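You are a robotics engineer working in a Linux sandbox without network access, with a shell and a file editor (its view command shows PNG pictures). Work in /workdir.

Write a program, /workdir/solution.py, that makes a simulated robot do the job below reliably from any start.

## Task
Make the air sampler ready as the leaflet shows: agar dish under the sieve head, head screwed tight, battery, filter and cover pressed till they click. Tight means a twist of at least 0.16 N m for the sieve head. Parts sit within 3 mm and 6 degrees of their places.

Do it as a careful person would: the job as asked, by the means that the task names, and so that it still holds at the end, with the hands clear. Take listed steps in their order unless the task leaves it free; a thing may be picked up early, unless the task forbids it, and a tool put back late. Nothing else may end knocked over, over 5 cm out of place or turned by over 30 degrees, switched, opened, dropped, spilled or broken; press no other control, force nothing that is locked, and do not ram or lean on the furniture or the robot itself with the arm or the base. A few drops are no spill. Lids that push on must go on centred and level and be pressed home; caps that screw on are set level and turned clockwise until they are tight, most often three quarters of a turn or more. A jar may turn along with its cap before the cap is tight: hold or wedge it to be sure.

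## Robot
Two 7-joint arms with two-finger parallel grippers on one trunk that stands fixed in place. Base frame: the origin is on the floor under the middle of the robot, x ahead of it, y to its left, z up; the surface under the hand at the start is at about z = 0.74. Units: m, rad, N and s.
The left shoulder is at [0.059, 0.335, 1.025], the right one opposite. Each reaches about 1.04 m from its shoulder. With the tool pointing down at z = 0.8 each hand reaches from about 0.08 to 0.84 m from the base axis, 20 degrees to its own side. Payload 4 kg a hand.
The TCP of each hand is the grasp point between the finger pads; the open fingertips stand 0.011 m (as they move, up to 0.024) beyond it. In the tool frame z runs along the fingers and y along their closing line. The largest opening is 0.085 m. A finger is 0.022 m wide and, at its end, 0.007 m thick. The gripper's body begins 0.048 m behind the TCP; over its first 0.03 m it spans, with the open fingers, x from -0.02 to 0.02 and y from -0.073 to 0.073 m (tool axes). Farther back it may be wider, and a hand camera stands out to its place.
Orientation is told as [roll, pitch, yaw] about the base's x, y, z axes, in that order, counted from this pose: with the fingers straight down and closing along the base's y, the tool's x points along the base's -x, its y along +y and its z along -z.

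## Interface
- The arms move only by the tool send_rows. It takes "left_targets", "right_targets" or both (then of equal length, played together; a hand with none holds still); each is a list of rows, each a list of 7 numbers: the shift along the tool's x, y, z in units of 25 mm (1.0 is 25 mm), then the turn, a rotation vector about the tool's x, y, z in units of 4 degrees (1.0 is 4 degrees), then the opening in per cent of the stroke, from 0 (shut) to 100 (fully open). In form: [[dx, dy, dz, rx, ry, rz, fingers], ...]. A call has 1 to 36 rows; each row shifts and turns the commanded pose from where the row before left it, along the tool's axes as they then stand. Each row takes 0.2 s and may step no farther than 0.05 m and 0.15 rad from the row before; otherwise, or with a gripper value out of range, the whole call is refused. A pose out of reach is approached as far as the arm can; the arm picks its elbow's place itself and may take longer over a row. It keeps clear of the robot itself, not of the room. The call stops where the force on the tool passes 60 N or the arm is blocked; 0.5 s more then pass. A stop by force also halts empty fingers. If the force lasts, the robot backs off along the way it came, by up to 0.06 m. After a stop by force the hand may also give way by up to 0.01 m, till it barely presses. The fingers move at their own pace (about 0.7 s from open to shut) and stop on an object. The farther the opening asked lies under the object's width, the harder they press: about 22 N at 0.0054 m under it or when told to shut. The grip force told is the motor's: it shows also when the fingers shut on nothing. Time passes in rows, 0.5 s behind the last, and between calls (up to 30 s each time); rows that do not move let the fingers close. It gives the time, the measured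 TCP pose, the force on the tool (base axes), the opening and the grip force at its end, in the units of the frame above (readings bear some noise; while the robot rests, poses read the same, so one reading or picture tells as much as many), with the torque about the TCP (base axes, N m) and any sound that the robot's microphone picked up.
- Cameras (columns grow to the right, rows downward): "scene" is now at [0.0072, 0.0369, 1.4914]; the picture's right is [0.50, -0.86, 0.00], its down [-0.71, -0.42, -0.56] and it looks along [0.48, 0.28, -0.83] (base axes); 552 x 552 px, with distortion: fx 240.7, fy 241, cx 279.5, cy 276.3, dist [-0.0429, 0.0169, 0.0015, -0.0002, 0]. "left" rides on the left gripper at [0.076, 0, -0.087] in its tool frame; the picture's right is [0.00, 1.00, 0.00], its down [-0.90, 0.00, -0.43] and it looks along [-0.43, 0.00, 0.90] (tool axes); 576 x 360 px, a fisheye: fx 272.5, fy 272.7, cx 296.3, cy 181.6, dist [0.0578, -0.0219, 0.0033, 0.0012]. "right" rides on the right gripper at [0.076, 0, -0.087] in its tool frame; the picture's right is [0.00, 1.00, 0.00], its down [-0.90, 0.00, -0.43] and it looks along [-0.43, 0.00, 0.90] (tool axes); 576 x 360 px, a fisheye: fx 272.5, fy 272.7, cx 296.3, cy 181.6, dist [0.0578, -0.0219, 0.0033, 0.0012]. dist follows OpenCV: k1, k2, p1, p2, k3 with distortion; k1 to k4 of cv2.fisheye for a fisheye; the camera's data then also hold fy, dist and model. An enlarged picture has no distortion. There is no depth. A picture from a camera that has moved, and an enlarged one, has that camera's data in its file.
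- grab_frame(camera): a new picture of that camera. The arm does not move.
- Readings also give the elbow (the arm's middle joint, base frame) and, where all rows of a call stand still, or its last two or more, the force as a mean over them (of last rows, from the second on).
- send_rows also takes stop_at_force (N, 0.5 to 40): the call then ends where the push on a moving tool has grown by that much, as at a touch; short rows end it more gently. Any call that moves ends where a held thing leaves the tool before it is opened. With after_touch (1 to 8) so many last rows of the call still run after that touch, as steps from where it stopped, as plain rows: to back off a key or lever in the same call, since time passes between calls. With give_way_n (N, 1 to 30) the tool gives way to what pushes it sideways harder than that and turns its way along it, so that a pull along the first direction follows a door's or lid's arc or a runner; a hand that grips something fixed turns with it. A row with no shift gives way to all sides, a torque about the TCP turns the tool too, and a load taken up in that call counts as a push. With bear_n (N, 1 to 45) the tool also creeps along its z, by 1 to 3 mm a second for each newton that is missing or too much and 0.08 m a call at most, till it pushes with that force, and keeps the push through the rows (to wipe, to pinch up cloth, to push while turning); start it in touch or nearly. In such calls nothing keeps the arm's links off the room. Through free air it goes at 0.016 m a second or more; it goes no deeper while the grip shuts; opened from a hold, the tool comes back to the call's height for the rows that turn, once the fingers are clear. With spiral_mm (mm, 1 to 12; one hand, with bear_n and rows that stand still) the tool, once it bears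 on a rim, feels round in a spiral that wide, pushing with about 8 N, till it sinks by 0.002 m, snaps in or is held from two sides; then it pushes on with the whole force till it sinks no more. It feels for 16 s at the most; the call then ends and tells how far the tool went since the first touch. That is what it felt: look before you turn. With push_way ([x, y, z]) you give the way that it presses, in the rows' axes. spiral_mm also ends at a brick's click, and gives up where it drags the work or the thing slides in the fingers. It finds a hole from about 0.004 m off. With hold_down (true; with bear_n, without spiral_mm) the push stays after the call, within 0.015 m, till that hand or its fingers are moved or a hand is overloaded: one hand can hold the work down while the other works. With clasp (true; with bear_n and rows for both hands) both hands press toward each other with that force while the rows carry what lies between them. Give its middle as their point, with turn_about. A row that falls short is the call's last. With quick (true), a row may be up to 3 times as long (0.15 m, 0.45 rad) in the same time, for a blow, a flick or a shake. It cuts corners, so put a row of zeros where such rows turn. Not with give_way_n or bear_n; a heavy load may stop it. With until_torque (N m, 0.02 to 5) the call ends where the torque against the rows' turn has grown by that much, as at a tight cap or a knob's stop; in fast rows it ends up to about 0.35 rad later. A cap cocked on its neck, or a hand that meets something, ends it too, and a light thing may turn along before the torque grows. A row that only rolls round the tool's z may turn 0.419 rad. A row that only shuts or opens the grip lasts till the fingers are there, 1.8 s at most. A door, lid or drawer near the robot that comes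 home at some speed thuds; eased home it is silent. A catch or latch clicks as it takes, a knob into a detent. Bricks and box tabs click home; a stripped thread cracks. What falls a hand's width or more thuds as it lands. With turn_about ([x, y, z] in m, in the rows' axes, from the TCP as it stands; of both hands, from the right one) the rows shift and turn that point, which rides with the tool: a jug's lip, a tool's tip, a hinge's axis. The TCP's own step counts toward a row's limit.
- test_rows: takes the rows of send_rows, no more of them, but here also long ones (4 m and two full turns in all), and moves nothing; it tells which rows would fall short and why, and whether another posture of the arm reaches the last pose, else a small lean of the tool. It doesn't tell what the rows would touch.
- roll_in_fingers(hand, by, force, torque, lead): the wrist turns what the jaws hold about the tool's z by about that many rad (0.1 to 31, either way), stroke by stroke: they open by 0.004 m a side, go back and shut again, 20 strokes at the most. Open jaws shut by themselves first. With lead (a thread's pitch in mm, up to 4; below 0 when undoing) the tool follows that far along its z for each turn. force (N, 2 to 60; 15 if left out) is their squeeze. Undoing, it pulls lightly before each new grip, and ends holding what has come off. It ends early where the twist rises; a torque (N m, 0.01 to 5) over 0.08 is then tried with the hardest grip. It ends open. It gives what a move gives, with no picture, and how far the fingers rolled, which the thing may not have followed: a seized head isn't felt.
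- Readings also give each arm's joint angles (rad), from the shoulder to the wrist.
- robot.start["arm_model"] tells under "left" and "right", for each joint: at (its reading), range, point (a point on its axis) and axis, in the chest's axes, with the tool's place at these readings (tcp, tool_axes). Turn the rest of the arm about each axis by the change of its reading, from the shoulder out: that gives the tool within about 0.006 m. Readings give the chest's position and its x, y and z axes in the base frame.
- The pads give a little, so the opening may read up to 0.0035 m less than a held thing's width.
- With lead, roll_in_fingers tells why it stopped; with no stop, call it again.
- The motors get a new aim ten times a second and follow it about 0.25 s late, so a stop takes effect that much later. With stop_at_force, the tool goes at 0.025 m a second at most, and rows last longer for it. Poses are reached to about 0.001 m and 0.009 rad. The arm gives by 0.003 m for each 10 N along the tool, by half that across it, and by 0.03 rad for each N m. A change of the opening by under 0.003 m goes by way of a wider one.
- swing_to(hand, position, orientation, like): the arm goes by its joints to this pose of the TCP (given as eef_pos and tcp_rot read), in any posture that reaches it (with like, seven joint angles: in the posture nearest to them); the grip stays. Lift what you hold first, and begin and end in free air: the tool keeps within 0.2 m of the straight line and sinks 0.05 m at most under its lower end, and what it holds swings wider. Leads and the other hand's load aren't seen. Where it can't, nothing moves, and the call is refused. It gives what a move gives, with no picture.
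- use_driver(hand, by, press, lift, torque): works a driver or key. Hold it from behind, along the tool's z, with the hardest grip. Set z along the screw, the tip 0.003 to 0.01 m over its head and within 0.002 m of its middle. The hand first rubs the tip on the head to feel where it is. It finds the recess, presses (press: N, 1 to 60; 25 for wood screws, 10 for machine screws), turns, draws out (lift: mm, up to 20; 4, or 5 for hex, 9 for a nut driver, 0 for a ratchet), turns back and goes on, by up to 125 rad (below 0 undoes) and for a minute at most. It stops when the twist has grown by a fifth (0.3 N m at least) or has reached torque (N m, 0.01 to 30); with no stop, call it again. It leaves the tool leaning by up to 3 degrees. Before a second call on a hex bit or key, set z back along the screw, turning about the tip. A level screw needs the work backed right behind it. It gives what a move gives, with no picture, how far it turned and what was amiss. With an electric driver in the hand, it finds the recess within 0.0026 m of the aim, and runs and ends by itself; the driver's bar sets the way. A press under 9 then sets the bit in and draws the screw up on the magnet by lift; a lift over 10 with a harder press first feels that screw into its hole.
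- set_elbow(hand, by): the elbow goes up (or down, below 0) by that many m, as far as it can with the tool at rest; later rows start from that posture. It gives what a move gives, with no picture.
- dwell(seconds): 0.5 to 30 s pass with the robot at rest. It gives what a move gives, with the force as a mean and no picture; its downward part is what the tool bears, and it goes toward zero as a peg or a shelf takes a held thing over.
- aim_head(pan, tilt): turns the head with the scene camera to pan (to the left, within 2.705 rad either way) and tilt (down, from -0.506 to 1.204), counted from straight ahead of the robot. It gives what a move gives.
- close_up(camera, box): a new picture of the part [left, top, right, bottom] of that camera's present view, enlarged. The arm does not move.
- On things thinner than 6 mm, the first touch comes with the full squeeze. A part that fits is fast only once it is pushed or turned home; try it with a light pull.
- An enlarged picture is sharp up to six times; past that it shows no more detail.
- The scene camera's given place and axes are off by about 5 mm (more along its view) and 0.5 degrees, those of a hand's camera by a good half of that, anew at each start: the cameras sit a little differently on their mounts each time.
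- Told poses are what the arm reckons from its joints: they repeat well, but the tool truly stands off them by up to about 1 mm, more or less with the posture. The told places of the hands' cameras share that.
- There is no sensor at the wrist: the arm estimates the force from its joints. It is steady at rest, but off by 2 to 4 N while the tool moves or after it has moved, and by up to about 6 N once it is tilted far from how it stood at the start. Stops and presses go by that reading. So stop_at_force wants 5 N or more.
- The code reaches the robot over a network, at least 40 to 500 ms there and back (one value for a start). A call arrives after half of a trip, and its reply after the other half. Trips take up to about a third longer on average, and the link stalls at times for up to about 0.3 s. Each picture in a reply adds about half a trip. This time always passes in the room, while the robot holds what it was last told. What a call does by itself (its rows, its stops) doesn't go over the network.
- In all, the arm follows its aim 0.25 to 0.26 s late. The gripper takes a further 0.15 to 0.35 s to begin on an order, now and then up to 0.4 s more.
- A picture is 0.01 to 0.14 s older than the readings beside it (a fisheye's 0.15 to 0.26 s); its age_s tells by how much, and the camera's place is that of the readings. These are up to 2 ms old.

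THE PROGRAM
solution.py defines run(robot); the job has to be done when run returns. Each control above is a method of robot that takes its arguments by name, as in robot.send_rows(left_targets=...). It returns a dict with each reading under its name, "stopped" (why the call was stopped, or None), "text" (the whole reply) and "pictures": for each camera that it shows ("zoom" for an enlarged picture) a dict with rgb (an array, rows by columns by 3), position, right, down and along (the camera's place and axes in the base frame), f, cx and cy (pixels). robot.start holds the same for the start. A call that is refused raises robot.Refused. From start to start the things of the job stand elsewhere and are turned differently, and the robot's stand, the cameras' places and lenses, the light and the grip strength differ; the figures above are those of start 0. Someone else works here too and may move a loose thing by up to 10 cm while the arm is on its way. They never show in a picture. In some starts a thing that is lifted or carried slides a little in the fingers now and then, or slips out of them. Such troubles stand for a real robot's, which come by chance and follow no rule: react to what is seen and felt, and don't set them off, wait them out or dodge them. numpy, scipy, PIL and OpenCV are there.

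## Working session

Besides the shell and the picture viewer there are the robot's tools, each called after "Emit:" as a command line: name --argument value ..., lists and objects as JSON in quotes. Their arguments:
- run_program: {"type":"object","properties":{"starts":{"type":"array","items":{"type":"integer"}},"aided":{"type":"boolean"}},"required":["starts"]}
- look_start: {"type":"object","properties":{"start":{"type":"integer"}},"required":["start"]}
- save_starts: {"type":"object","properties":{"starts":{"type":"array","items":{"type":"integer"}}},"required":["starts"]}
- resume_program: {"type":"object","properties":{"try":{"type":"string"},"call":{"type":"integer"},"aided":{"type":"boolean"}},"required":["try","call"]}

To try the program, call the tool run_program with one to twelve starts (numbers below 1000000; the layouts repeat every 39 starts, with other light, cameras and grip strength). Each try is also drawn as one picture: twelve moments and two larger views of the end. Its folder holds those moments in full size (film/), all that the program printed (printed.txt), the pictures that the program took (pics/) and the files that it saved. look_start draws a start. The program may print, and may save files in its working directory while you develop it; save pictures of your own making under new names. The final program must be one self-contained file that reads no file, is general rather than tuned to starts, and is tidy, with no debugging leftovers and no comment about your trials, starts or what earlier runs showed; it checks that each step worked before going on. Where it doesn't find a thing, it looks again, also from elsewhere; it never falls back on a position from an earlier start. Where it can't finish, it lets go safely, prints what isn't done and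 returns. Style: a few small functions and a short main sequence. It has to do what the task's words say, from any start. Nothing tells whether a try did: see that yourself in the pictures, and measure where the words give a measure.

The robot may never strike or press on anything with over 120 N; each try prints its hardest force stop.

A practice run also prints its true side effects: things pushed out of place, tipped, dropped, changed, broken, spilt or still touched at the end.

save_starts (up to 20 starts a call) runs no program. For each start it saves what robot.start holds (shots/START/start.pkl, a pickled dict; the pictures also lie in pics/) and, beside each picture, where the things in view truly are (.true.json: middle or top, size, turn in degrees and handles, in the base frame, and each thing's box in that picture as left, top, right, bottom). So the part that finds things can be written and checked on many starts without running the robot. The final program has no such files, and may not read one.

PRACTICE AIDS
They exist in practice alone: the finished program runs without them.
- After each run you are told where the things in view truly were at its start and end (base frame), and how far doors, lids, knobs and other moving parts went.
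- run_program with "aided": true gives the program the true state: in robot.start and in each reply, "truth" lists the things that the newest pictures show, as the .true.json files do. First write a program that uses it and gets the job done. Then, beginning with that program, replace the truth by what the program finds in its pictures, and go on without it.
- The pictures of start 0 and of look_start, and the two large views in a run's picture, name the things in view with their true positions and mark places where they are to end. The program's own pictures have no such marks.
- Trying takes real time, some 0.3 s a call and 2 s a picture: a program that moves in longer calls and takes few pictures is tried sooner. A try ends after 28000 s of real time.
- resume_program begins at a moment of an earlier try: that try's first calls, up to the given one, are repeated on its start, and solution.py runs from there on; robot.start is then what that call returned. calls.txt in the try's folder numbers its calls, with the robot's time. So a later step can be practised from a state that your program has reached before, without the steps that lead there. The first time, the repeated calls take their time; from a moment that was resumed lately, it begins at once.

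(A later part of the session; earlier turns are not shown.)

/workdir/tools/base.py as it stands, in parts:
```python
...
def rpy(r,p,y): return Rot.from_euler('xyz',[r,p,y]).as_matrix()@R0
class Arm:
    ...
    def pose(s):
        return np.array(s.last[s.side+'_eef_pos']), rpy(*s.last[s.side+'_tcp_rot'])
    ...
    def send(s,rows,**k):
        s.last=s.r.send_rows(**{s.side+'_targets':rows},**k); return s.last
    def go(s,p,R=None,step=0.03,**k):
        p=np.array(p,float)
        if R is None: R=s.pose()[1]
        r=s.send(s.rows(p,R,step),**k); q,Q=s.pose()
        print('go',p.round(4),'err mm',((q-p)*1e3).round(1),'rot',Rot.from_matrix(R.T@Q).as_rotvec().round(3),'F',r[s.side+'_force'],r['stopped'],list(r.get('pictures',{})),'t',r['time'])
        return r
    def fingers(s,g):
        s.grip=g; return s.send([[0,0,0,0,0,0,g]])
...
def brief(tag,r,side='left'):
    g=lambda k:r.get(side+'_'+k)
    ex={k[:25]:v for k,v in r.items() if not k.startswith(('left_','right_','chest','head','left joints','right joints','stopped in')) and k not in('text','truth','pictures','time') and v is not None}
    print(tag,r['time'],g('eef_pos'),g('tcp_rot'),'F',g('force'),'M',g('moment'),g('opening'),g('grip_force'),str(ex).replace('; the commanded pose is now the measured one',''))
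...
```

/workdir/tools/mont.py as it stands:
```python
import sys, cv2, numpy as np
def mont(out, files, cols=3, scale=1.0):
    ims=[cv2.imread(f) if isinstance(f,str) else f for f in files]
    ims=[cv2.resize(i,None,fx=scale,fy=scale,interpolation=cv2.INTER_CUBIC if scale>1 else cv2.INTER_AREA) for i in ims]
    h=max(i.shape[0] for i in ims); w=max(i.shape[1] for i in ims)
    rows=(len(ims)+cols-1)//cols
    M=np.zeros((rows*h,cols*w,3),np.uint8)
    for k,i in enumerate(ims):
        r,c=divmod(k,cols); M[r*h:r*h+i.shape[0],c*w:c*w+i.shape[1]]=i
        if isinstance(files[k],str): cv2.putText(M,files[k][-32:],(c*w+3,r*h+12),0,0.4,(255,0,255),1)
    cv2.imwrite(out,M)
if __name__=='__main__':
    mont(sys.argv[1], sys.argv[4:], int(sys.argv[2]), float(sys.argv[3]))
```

```bash
cd /workdir; grep -n -E ' (4[5-9]|5[0-2])\.' runs/005_start0/calls.txt; python3 - <<'EOF'
import pickle
log=pickle.load(open('/workdir/runs/005_start0/log.pkl','rb'))
print([(r['time'],r['heard']) for _,r,_ in log if 'heard' in r])
EOF
cat tools/base.py > solution.py; cat >> solution.py <<'EOF'
def run(robot):
    L=Arm(robot,'left'); L.grip=0
    def truth():
        r=robot.close_up(camera='left',box=[126,0,466,340])
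        print('    truth',[(t['centre'],t['yaw'],t['tilt'],t['foot_top_z']) for t in r['truth'] if t['name'] in('sieve head','air sampler')])
    def mz(n=6):
        v=[robot.dwell(seconds=.5)['left_moment'][2] for i in range(n)]
        return round(np.mean(v),3),round(np.std(v),3)
    print(robot.dwell(seconds=3)['text'][:300])
    print([robot.dwell(seconds=3)['left_moment'][2] for i in range(6)])
    print(mz())
    for k in range(8):
        for j in range(4):
            r=L.send([[0,0,0,0,0,1,0]]*5,bear_n=6); m=mz(); print(k,j,r['left_eef_pos'][2],r['left_tcp_rot'][2],r['left_force'],r['left_moment'][2],m,r.get('heard'),r['stopped'])
            if m[0]>.5: break
        truth()
        if m[0]>.5: break
        L.fingers(78); a=mz(); L.send([[0,0,0,0,0,-4,78]]*5); b=mz(); L.fingers(0); print('open',a,'back',b,'shut',mz())
    for j in range(10):
        r=L.send([[0,0,0,0,0,.5,0]]*2,bear_n=6); m=mz(); print(k,j,r['left_eef_pos'][2],r['left_tcp_rot'][2],r['left_force'],r['left_moment'][2],m,r.get('heard'),r['stopped'])
        if j%3==0: truth()
EOF
```

```text
31:31 46.0 s send_rows
32:32 46.3 s close_up
33:33 48.3 s send_rows
34:34 48.6 s close_up
35:35 52.4 s send_rows
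36:36 52.6 s close_up
[(80.8, 'snap')]
```

Emit:
resume_program --try "runs/005_start0" --call 33 --aided true

```text
start 0: the program ran to its end; ended at 720 s after 487 calls; force stops 0; side effects: sampler is still touched; sampler head is still touched; picture: runs/006_start0/film.png
truly, at the start (base frame, m): air sampler middle [0.442, 0.315, 0.772], turned -66.0 degrees; agar dish middle [0.307, 0.207, 0.747], turned 32.0 degrees; battery pack middle [0.495, 0.627, 0.765], turned -16.0 degrees; exhaust filter middle [0.335, 0.548, 0.764], turned 86.0 degrees; sieve head middle [0.306, 0.315, 0.756], turned 169.0 degrees; dust cover middle [0.405, 0.125, 0.753], turned 119.0 degrees; leaflet middle [0.616, 0.342, 0.887], turned -90.0 degrees
truly, at the end (base frame, m): air sampler middle [0.442, 0.315, 0.772], turned -66.0 degrees; agar dish middle [0.465, 0.265, 0.807], turned 72.0 degrees; battery pack middle [0.495, 0.627, 0.765], turned -16.0 degrees; exhaust filter middle [0.335, 0.548, 0.764], turned 86.0 degrees; sieve head middle [0.465, 0.265, 0.812], turned -108.0 degrees; dust cover middle [0.405, 0.125, 0.753], turned 119.0 degrees; leaflet middle [0.616, 0.342, 0.887], turned -90.0 degrees
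47), np.float64(0.011)) None None
6 1 0.8164 -1.566 [0.2, 0.6, 4.2] -0.01 (np.float64(-0.005), np.float64(0.008)) None None
6 2 0.8162 -1.91 [-0.6, -0.9, 6.2] 0.04 (np.float64(0.007), np.float64(0.028)) None None
6 3 0.816 -2.264 [0.1, -0.6, 5.1] 0.05 (np.float64(0.042), np.float64(0.011)) None None
    truth [([0.442, 0.315, 0.772], -66.0, 0, [0.74, 0.805]), ([0.465, 0.265, 0.813], 11.0, 0, [0.797, 0.829])]
open (np.float64(0.012), np.float64(0.016)) back (np.float64(-0.142), np.float64(0.031)) shut (np.float64(-0.117), np.float64(0.023))
7 0 0.8137 -1.217 [-1.8, -2.1, 7.9] 0.07 (np.float64(0.078), np.float64(0.02)) None None
7 1 0.8135 -1.564 [-1.3, -0.8, 5.7] 0.01 (np.float64(0.015), np.float64(0.013)) None None
7 2 0.8133 -1.913 [-1.6, -0.8, 6.5] 0.09 (np.float64(0.108), np.float64(0.009)) None None
7 3 0.8128 -2.262 [-0.9, 0.6, 5.6] -0.02 (np.float64(-0.035), np.float64(0.016)) None None
    truth [([0.442, 0.315, 0.772], -66.0, 0, [0.74, 0.805]), ([0.465, 0.265, 0.812], -69.0, 0, [0.796, 0.828])]
open (np.float64(0.01), np.float64(0.03)) back (np.float64(-0.16), np.float64(0.04)) shut (np.float64(-0.09), np.float64(0.014))
7 0 0.8119 -0.927 [-1.8, -1.3, 5.6] 0.19 (np.float64(0.113), np.float64(0.014)) None None
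    truth [([0.442, 0.315, 0.772], -66.0, 0, [0.74, 0.805]), ([0.465, 0.265, 0.812], -73.0, 0, [0.796, 0.828])]
7 1 0.8121 -0.999 [-1.6, -1.3, 7.8] 0.12 (np.float64(0.073), np.float64(0.007)) None None
7 2 0.8122 -1.073 [-1.8, -1.1, 8.6] -0.02 (np.float64(-0.032), np.float64(0.009)) None None
7 3 0.8122 -1.141 [-2.8, -0.6, 5.5] -0.1 (np.float64(-0.145), np.float64(0.011)) None None
    truth [([0.442, 0.315, 0.772], -66.0, 0, [0.74, 0.805]), ([0.465, 0.265, 0.812], -85.0, 0, [0.796, 0.828])]
7 4 0.8122 -1.211 [-1.0, -0.8, 7.1] 0.02 (np.float64(0.015), np.float64(0.005)) None None
7 5 0.8122 -1.281 [-0.5, -0.6, 4.8] 0.0 (np.float64(-0.02), np.float64(0.014)) None None
7 6 0.8121 -1.351 [-1.0, -1.0, 5.6] -0.24 (np.float64(-0.267), np.float64(0.017)) None None
    truth [([0.442, 0.315, 0.772], -66.0, 0, [0.74, 0.805]), ([0.465, 0.265, 0.812], -96.0, 0, [0.796, 0.828])]
7 7 0.8121 -1.423 [-1.5, 0.1, 5.5] -0.12 (np.float64(-0.108), np.float64(0.007)) None None
7 8 0.812 -1.489 [-2.1, -0.2, 6.2] 0.08 (np.float64(0.022), np.float64(0.009)) None None
7 9 0.8122 -1.557 [-1.7, -1.3, 6.6] 0.07 (np.float64(0.027), np.float64(0.017)) None None
    truth [([0.442, 0.315, 0.772], -66.0, 0, [0.74, 0.805]), ([0.465, 0.265, 0.812], -108.0, 0, [0.796, 0.828])]
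```

```bash
cd /workdir; d=$(ls -d runs/* | tail -1); head -48 $d/printed.txt | cut -c1-200
```

```text
time: 52.1
left_eef_pos: [0.4649, 0.2648, 0.8331]
left_tcp_rot: [0.0, 0.0, -0.871]
left_force: [-1.5, -0.7, 8.1]
left_mean force: [-1.47, -0.72, 8.07]
left_moment: [-0.1, -0.04, 0.11]
left_opening: 0.0539
left_grip_force: 21.5
left_joint angles: [0.246, 0.531, 0.124, 1.936, -0.098, 0.681, -2.334]
le
[0.12, 0.13, 0.11, 0.14, 0.14, 0.1]
(np.float64(0.123), np.float64(0.011))
0 0 0.8329 -1.215 [1.7, 0.1, 3.7] 0.12 (np.float64(0.118), np.float64(0.007)) None None
0 1 0.8327 -1.561 [0.6, 1.1, 5.6] 0.14 (np.float64(0.115), np.float64(0.016)) None None
0 2 0.8326 -1.91 [-0.1, 0.4, 5.7] 0.18 (np.float64(0.203), np.float64(0.007)) None None
0 3 0.8325 -2.26 [0.6, 0.3, 5.3] 0.16 (np.float64(0.145), np.float64(0.018)) None None
    truth [([0.442, 0.315, 0.772], -66.0, 0, [0.74, 0.805]), ([0.465, 0.265, 0.817], 130.0, 0, [0.801, 0.833])]
open (np.float64(0.13), np.float64(0.019)) back (np.float64(0.083), np.float64(0.038)) shut (np.float64(0.112), np.float64(0.018))
1 0 0.8312 -1.215 [-2.7, -0.4, 5.3] 0.11 (np.float64(0.128), np.float64(0.015)) None None
1 1 0.831 -1.56 [-2.5, -0.5, 6.2] 0.04 (np.float64(0.09), np.float64(0.015)) None None
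1 2 0.8309 -1.908 [0.9, -0.2, 4.3] 0.22 (np.float64(0.242), np.float64(0.018)) None None
1 3 0.8306 -2.257 [-0.8, 1.6, 4.8] 0.11 (np.float64(0.05), np.float64(0.02)) None None
    truth [([0.442, 0.315, 0.772], -66.0, 0, [0.74, 0.805]), ([0.465, 0.265, 0.816], 50.0, 0, [0.8, 0.832])]
open (np.float64(0.013), np.float64(0.027)) back (np.float64(0.018), np.float64(0.029)) shut (np.float64(-0.042), np.float64(0.015))
2 0 0.8288 -1.217 [-1.8, -1.1, 5.3] 0.09 (np.float64(0.093), np.float64(0.012)) None None
2 1 0.8285 -1.566 [-2.3, -0.3, 8.0] 0.14 (np.float64(0.12), np.float64(0.019)) None None
2 2 0.8283 -1.913 [-2.2, 0.0, 4.0] 0.06 (np.float64(0.05), np.float64(0.015)) None None
2 3 0.828 -2.262 [-0.5, 0.6, 4.5] 0.0 (np.float64(0.06), np.float64(0.027)) None None
    truth [([0.442, 0.315, 0.772], -66.0, 0, [0.74, 0.805]), ([0.465, 0.265, 0.815], -30.0, 0, [0.799, 0.831])]
open (np.float64(0.01), np.float64(0.012)) back (np.float64(0.0), np.float64(0.016)) shut (np.float64(0.062), np.float64(0.011))
3 0 0.8255 -1.215 [-2.5, -0.3, 5.9] 0.05 (np.float64(0.013), np.float64(0.017)) None None
3 1 0.8253 -1.562 [-3.0, 0.4, 6.6] -0.03 (np.float64(-0.05), np.float64(0.008)) None None
3 2 0.8249 -1.911 [-2.8, -0.8, 4.5] 0.17 (np.float64(0.218), np.float64(0.011)) None None
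3 3 0.8247 -2.262 [-1.7, -0.7, 6.5] 0.13 (np.float64(0.133), np.float64(0.014)) None None
    truth [([0.442, 0.315, 0.772], -66.0, 0, [0.74, 0.805]), ([0.465, 0.265, 0.815], -110.0, 0, [0.799, 0.831])]
open (np.float64(0.117), np.float64(0.015)) back (np.float64(0.022), np.float64(0.012)) shut (np.float64(-0.012), np.float64(0.017))
4 0 0.8224 -1.215 [-1.5, 0.5, 5.7] -0.01 (np.float64(-0.07), np.float64(0.026)) None None
4 1 0.8223 -1.562 [-1.8, 0.0, 5.3] 0.23 (np.float64(0.168), np.float64(0.02)) None None
4 2 0.8222 -1.908 [-2.6, -0.2, 5.4] -0.04 (np.float64(-0.058), np.float64(0.036)) None None
4 3 0.822 -2.26 [-1.0, 0.8, 6.3] 0.05 (np.float64(0.062), np.float64(0.02)) None None
    truth [([0.442, 0.315, 0.772], -66.0, 0, [0.74, 0.805]), ([0.465, 0.265, 0.814], 171.0, 0, [0.798, 0.83])]
open (np.float64(0.027), np.float64(0.038)) back (np.float64(0.018), np.float64(0.021)) shut (np.float64(-0.073), np.float64(0.014))
5 0 0.8195 -1.211 [-2.8, -0.6, 6.1] 0.14 (np.float64(0.122), np.float64(0.015)) None None
5 1 0.8193 -1.56 [-0.7, -0.2, 7.2] -0.02 (np.float64(-0.04), np.float64(0.014)) None None
5 2 0.8192 -1.908 [-0.7, -2.5, 3.8] 0.07 (np.float64(0.1), np.float64(0.008)) None None
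5 3 0.8189 -2.258 [-1.3, 0.5, 4.6] -0.08 (np.float64(-0.132), np.float64(0.038)) None None
    truth [([0.442, 0.315, 0.772], -66.0, 0, [0.74, 0.805]), ([0.465, 0.265, 0.813], 91.0, 0, [0.797, 0.829])]
open (np.float64(-0.123), np.float64(0.041)) back (np.float64(-0.06), np.float64(0.026)) shut (np.float64(-0.067), np.float64(0.011))
```

```bash
cd /workdir; cat tools/base.py > solution.py; cat >> solution.py <<'EOF'
def run(robot):
    L=Arm(robot,'left'); L.grip=0
    def truth():
        r=robot.close_up(camera='left',box=[186,100,406,320])
        print('    truth',[(t['centre'],t['yaw'],t['tilt'],t['foot_top_z']) for t in r['truth'] if t['name'] in('sieve head','air sampler')])
    def mz(n=2):
        return round(float(np.mean([robot.dwell(seconds=.5)['left_moment'][2] for i in range(n)])),3)
    for k in range(3):
        r=robot.roll_in_fingers(hand='left',by=20,force=15,torque=0.22,lead=3); L.last=r
        brief('roll',r); print(r['text'].split('\n')[-3:]); truth()
        if 'twist' in r['text'] or 'torque' in r['text'] or r['stopped']: break
    L.fingers(78); L.go(L.pose()[0],rpy(0,0,-.9)); print(mz()); L.fingers(0); print(mz())
    for j in range(14):
        r=L.send([[0,0,0,0,0,.25,0]]*2); m=mz(); print(j,r['left_eef_pos'][2],r['left_tcp_rot'][2],r['left_force'],r['left_moment'][2],m,r.get('heard'),r['stopped'])
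        truth()
    L.fingers(78); print(mz()); truth()
EOF
```

```text
(no output)
```

Emit:
resume_program --try "runs/005_start0" --call 33 --aided true

```text
start 0: the program ran to its end; ended at 205 s after 71 calls; force stops 0; side effects: none; picture: runs/007_start0/film.png
truly, at the start (base frame, m): air sampler middle [0.442, 0.315, 0.772], turned -66.0 degrees; agar dish middle [0.307, 0.207, 0.747], turned 32.0 degrees; battery pack middle [0.495, 0.627, 0.765], turned -16.0 degrees; exhaust filter middle [0.335, 0.548, 0.764], turned 86.0 degrees; sieve head middle [0.306, 0.315, 0.756], turned 169.0 degrees; dust cover middle [0.405, 0.125, 0.753], turned 119.0 degrees; leaflet middle [0.616, 0.342, 0.887], turned -90.0 degrees
truly, at the end (base frame, m): air sampler middle [0.442, 0.315, 0.772], turned -66.0 degrees; battery pack middle [0.495, 0.627, 0.765], turned -16.0 degrees; exhaust filter middle [0.335, 0.548, 0.764], turned 86.0 degrees; sieve head middle [0.464, 0.264, 0.808], turned -151.0 degrees; dust cover middle [0.405, 0.125, 0.753], turned 119.0 degrees; leaflet middle [0.616, 0.342, 0.887], turned -90.0 degrees
, -1.2, 0.4] None [] t 133.4
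0.14
0.015
0 0.8275 -0.925 [-3.6, -2.1, 0.0] 0.3 0.27 None None
    truth [([0.442, 0.315, 0.772], -66.0, 0, [0.74, 0.805]), ([0.465, 0.265, 0.808], -147.0, 0, [0.792, 0.824])]
1 0.8275 -0.958 [-3.2, -1.8, 0.3] 0.3 0.29 None None
    truth [([0.442, 0.315, 0.772], -66.0, 0, [0.74, 0.805]), ([0.465, 0.265, 0.808], -149.0, 0, [0.792, 0.824])]
2 0.8275 -0.995 [-3.5, -2.7, 0.3] 0.49 0.48 None None
    truth [([0.442, 0.315, 0.772], -66.0, 0, [0.74, 0.805]), ([0.465, 0.265, 0.808], -150.0, 0, [0.792, 0.824])]
3 0.8275 -1.029 [-3.3, -3.9, 0.2] 0.41 0.425 None None
    truth [([0.442, 0.315, 0.772], -66.0, 0, [0.74, 0.805]), ([0.465, 0.265, 0.808], -150.0, 0, [0.792, 0.824])]
4 0.8275 -1.061 [-3.1, -2.8, 0.4] 0.33 0.32 None None
    truth [([0.442, 0.315, 0.772], -66.0, 0, [0.74, 0.805]), ([0.465, 0.265, 0.808], -150.0, 0, [0.792, 0.824])]
5 0.8275 -1.098 [-3.1, -3.8, 0.5] 0.31 0.37 None None
    truth [([0.442, 0.315, 0.772], -66.0, 0, [0.74, 0.805]), ([0.465, 0.265, 0.808], -150.0, 0, [0.792, 0.824])]
6 0.8276 -1.134 [-4.0, -2.6, 1.1] 0.31 0.28 None None
    truth [([0.442, 0.315, 0.772], -66.0, 0, [0.74, 0.805]), ([0.465, 0.265, 0.808], -150.0, 0, [0.792, 0.824])]
7 0.8276 -1.175 [-2.6, -2.6, 0.8] 0.24 0.28 None None
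    truth [([0.442, 0.315, 0.772], -66.0, 0, [0.74, 0.805]), ([0.465, 0.265, 0.808], -150.0, 0, [0.792, 0.824])]
8 0.8277 -1.211 [-3.8, -2.9, 1.4] 0.23 0.205 None None
    truth [([0.442, 0.315, 0.772], -66.0, 0, [0.74, 0.805]), ([0.465, 0.265, 0.808], -150.0, 0, [0.792, 0.824])]
9 0.8277 -1.239 [-3.4, -3.0, 1.9] 0.34 0.275 None None
    truth [([0.442, 0.315, 0.772], -66.0, 0, [0.74, 0.805]), ([0.465, 0.265, 0.808], -150.0, 0, [0.792, 0.824])]
10 0.8277 -1.269 [-4.6, -4.2, 1.0] 0.58 0.46 None None
    truth [([0.442, 0.315, 0.772], -66.0, 0, [0.74, 0.805]), ([0.465, 0.265, 0.808], -150.0, 0, [0.792, 0.824])]
11 0.8278 -1.302 [-5.3, -2.7, 1.6] 0.52 0.525 None None
    truth [([0.442, 0.315, 0.772], -66.0, 0, [0.74, 0.805]), ([0.465, 0.265, 0.808], -150.0, 0, [0.792, 0.824])]
12 0.8277 -1.321 [2.3, -0.6, 0.4] 0.53 0.52 None None
    truth [([0.442, 0.315, 0.772], -66.0, 0, [0.74, 0.805]), ([0.465, 0.265, 0.808], -150.0, 0, [0.792, 0.824])]
13 0.8275 -1.339 [7.0, 0.3, 0.3] 0.33 0.31 None None
    truth [([0.442, 0.315, 0.772], -66.0, 0, [0.74, 0.805]), ([0.464, 0.264, 0.808], -151.0, 0, [0.792, 0.824])]
-0.01
    truth [([0.442, 0.315, 0.772], -66.0, 0, [0.74, 0.805]), ([0.464, 0.264, 0.808], -151.0, 0, [0.792, 0.824])]
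```

```bash
cd /workdir; d=$(ls -d runs/* | tail -1); head -22 $d/printed.txt | cut -c1-600
```

```text
roll 114.5 [0.4658, 0.2648, 0.8273] [-0.009, -0.014, 0.012] F [-0.7, -1.0, -0.3] M [0.07, -0.07, 0.05] 0.0685 0.1 {'fingers rolled': 17.977, 'strokes': 6}
['head pan, tilt: [0.529, 0.976]', 'fingers rolled: 17.977', 'strokes: 6']
    truth [([0.442, 0.315, 0.772], -66.0, 0, [0.74, 0.805]), ([0.465, 0.265, 0.809], -100.0, 0, [0.793, 0.825])]
roll 128.7 [0.4655, 0.2648, 0.8275] [-0.015, -0.012, 0.323] F [-0.3, -1.9, -0.2] M [0.28, -0.12, 0.01] 0.0679 0.2 {'stopped': 'the twist at the wrist rose to the torque asked for', 'fingers rolled': 0.559, 'strokes': 2}
['fingers rolled: 0.559', 'strokes: 2', 'stopped: the twist at the wrist rose to the torque asked for']
    truth [([0.442, 0.315, 0.772], -66.0, 0, [0.74, 0.805]), ([0.465, 0.265, 0.808], -145.0, 0, [0.792, 0.824])]
go [0.4655 0.2648 0.8274] err mm [ 0.2  0.5 -0.2] rot [0.    0.    0.002] F [-0.5, -1.2, 0.4] None [] t 133.4
0.14
0.015
0 0.8275 -0.925 [-3.6, -2.1, 0.0] 0.3 0.27 None None
    truth [([0.442, 0.315, 0.772], -66.0, 0, [0.74, 0.805]), ([0.465, 0.265, 0.808], -147.0, 0, [0.792, 0.824])]
1 0.8275 -0.958 [-3.2, -1.8, 0.3] 0.3 0.29 None None
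    truth [([0.442, 0.315, 0.772], -66.0, 0, [0.74, 0.805]), ([0.465, 0.265, 0.808], -149.0, 0, [0.792, 0.824])]
2 0.8275 -0.995 [-3.5, -2.7, 0.3] 0.49 0.48 None None
    truth [([0.442, 0.315, 0.772], -66.0, 0, [0.74, 0.805]), ([0.465, 0.265, 0.808], -150.0, 0, [0.792, 0.824])]
3 0.8275 -1.029 [-3.3, -3.9, 0.2] 0.41 0.425 None None
    truth [([0.442, 0.315, 0.772], -66.0, 0, [0.74, 0.805]), ([0.465, 0.265, 0.808], -150.0, 0, [0.792, 0.824])]
4 0.8275 -1.061 [-3.1, -2.8, 0.4] 0.33 0.32 None None
    truth [([0.442, 0.315, 0.772], -66.0, 0, [0.74, 0.805]), ([0.465, 0.265, 0.808], -150.0, 0, [0.792, 0.824])]
5 0.8275 -1.098 [-3.1, -3.8, 0.5] 0.31 0.37 None None
    truth [([0.442, 0.315, 0.772], -66.0, 0, [0.74, 0.805]), ([0.465, 0.265, 0.808], -150.0, 0, [0.792, 0.824])]
6 0.8276 -1.134 [-4.0, -2.6, 1.1] 0.31 0.28 None None
```

```bash
cd /workdir; python3 - <<'EOF'
import sys; sys.path.insert(0,'tools')
import numpy as np, cv2, pickle, json
from mont import mont
ims=[]
for s in (0,1,5,10,7,19):
    st=pickle.load(open(f'shots/{s}/start.pkl','rb')); p=st['pictures']['scene']
    T={t['name']:t for c in('scene','left','right') for t in json.load(open(f'shots/{s}/pics/000_{c}.true.json'))['things']}
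    c=T['leaflet']['centre']; a=np.radians(T['leaflet']['yaw'])
    u,v=np.meshgrid(np.arange(-300,300)*.002,-np.arange(-100,220)*.002)
    P=np.stack([c[0]+u*np.cos(a)-v*np.sin(a),c[1]+u*np.sin(a)+v*np.cos(a),0*u+.74],-1)-p['position']
    x=P@p['right']/(P@p['along']); y=P@p['down']/(P@p['along']); k=p['dist']; r2=x*x+y*y
    g=1+k[0]*r2+k[1]*r2*r2
    X=x*g+2*k[2]*x*y+k[3]*(r2+2*x*x); Y=y*g+k[2]*(r2+2*y*y)+2*k[3]*x*y
    im=cv2.remap(p['rgb'][...,::-1],(p['cx']+p['f']*X).astype('f'),(p['cy']+p['fy']*Y).astype('f'),cv2.INTER_CUBIC)
    for i in range(0,600,50):
        for j in range(0,320,50): cv2.circle(im,(i,j),2 if (i,j)==(300,100) else 1,(0,0,255),-1)
    ims.append(im)
mont('tmp/a.png',ims,3)
log=pickle.load(open('runs/005_start0/log.pkl','rb'))
mont('tmp/b.png',[log[i][0]['rgb'][...,::-1] for i in (4,6,9,11,22,-5,-3,-1)],4,.75)
EOF
```

```text
(no output)
```

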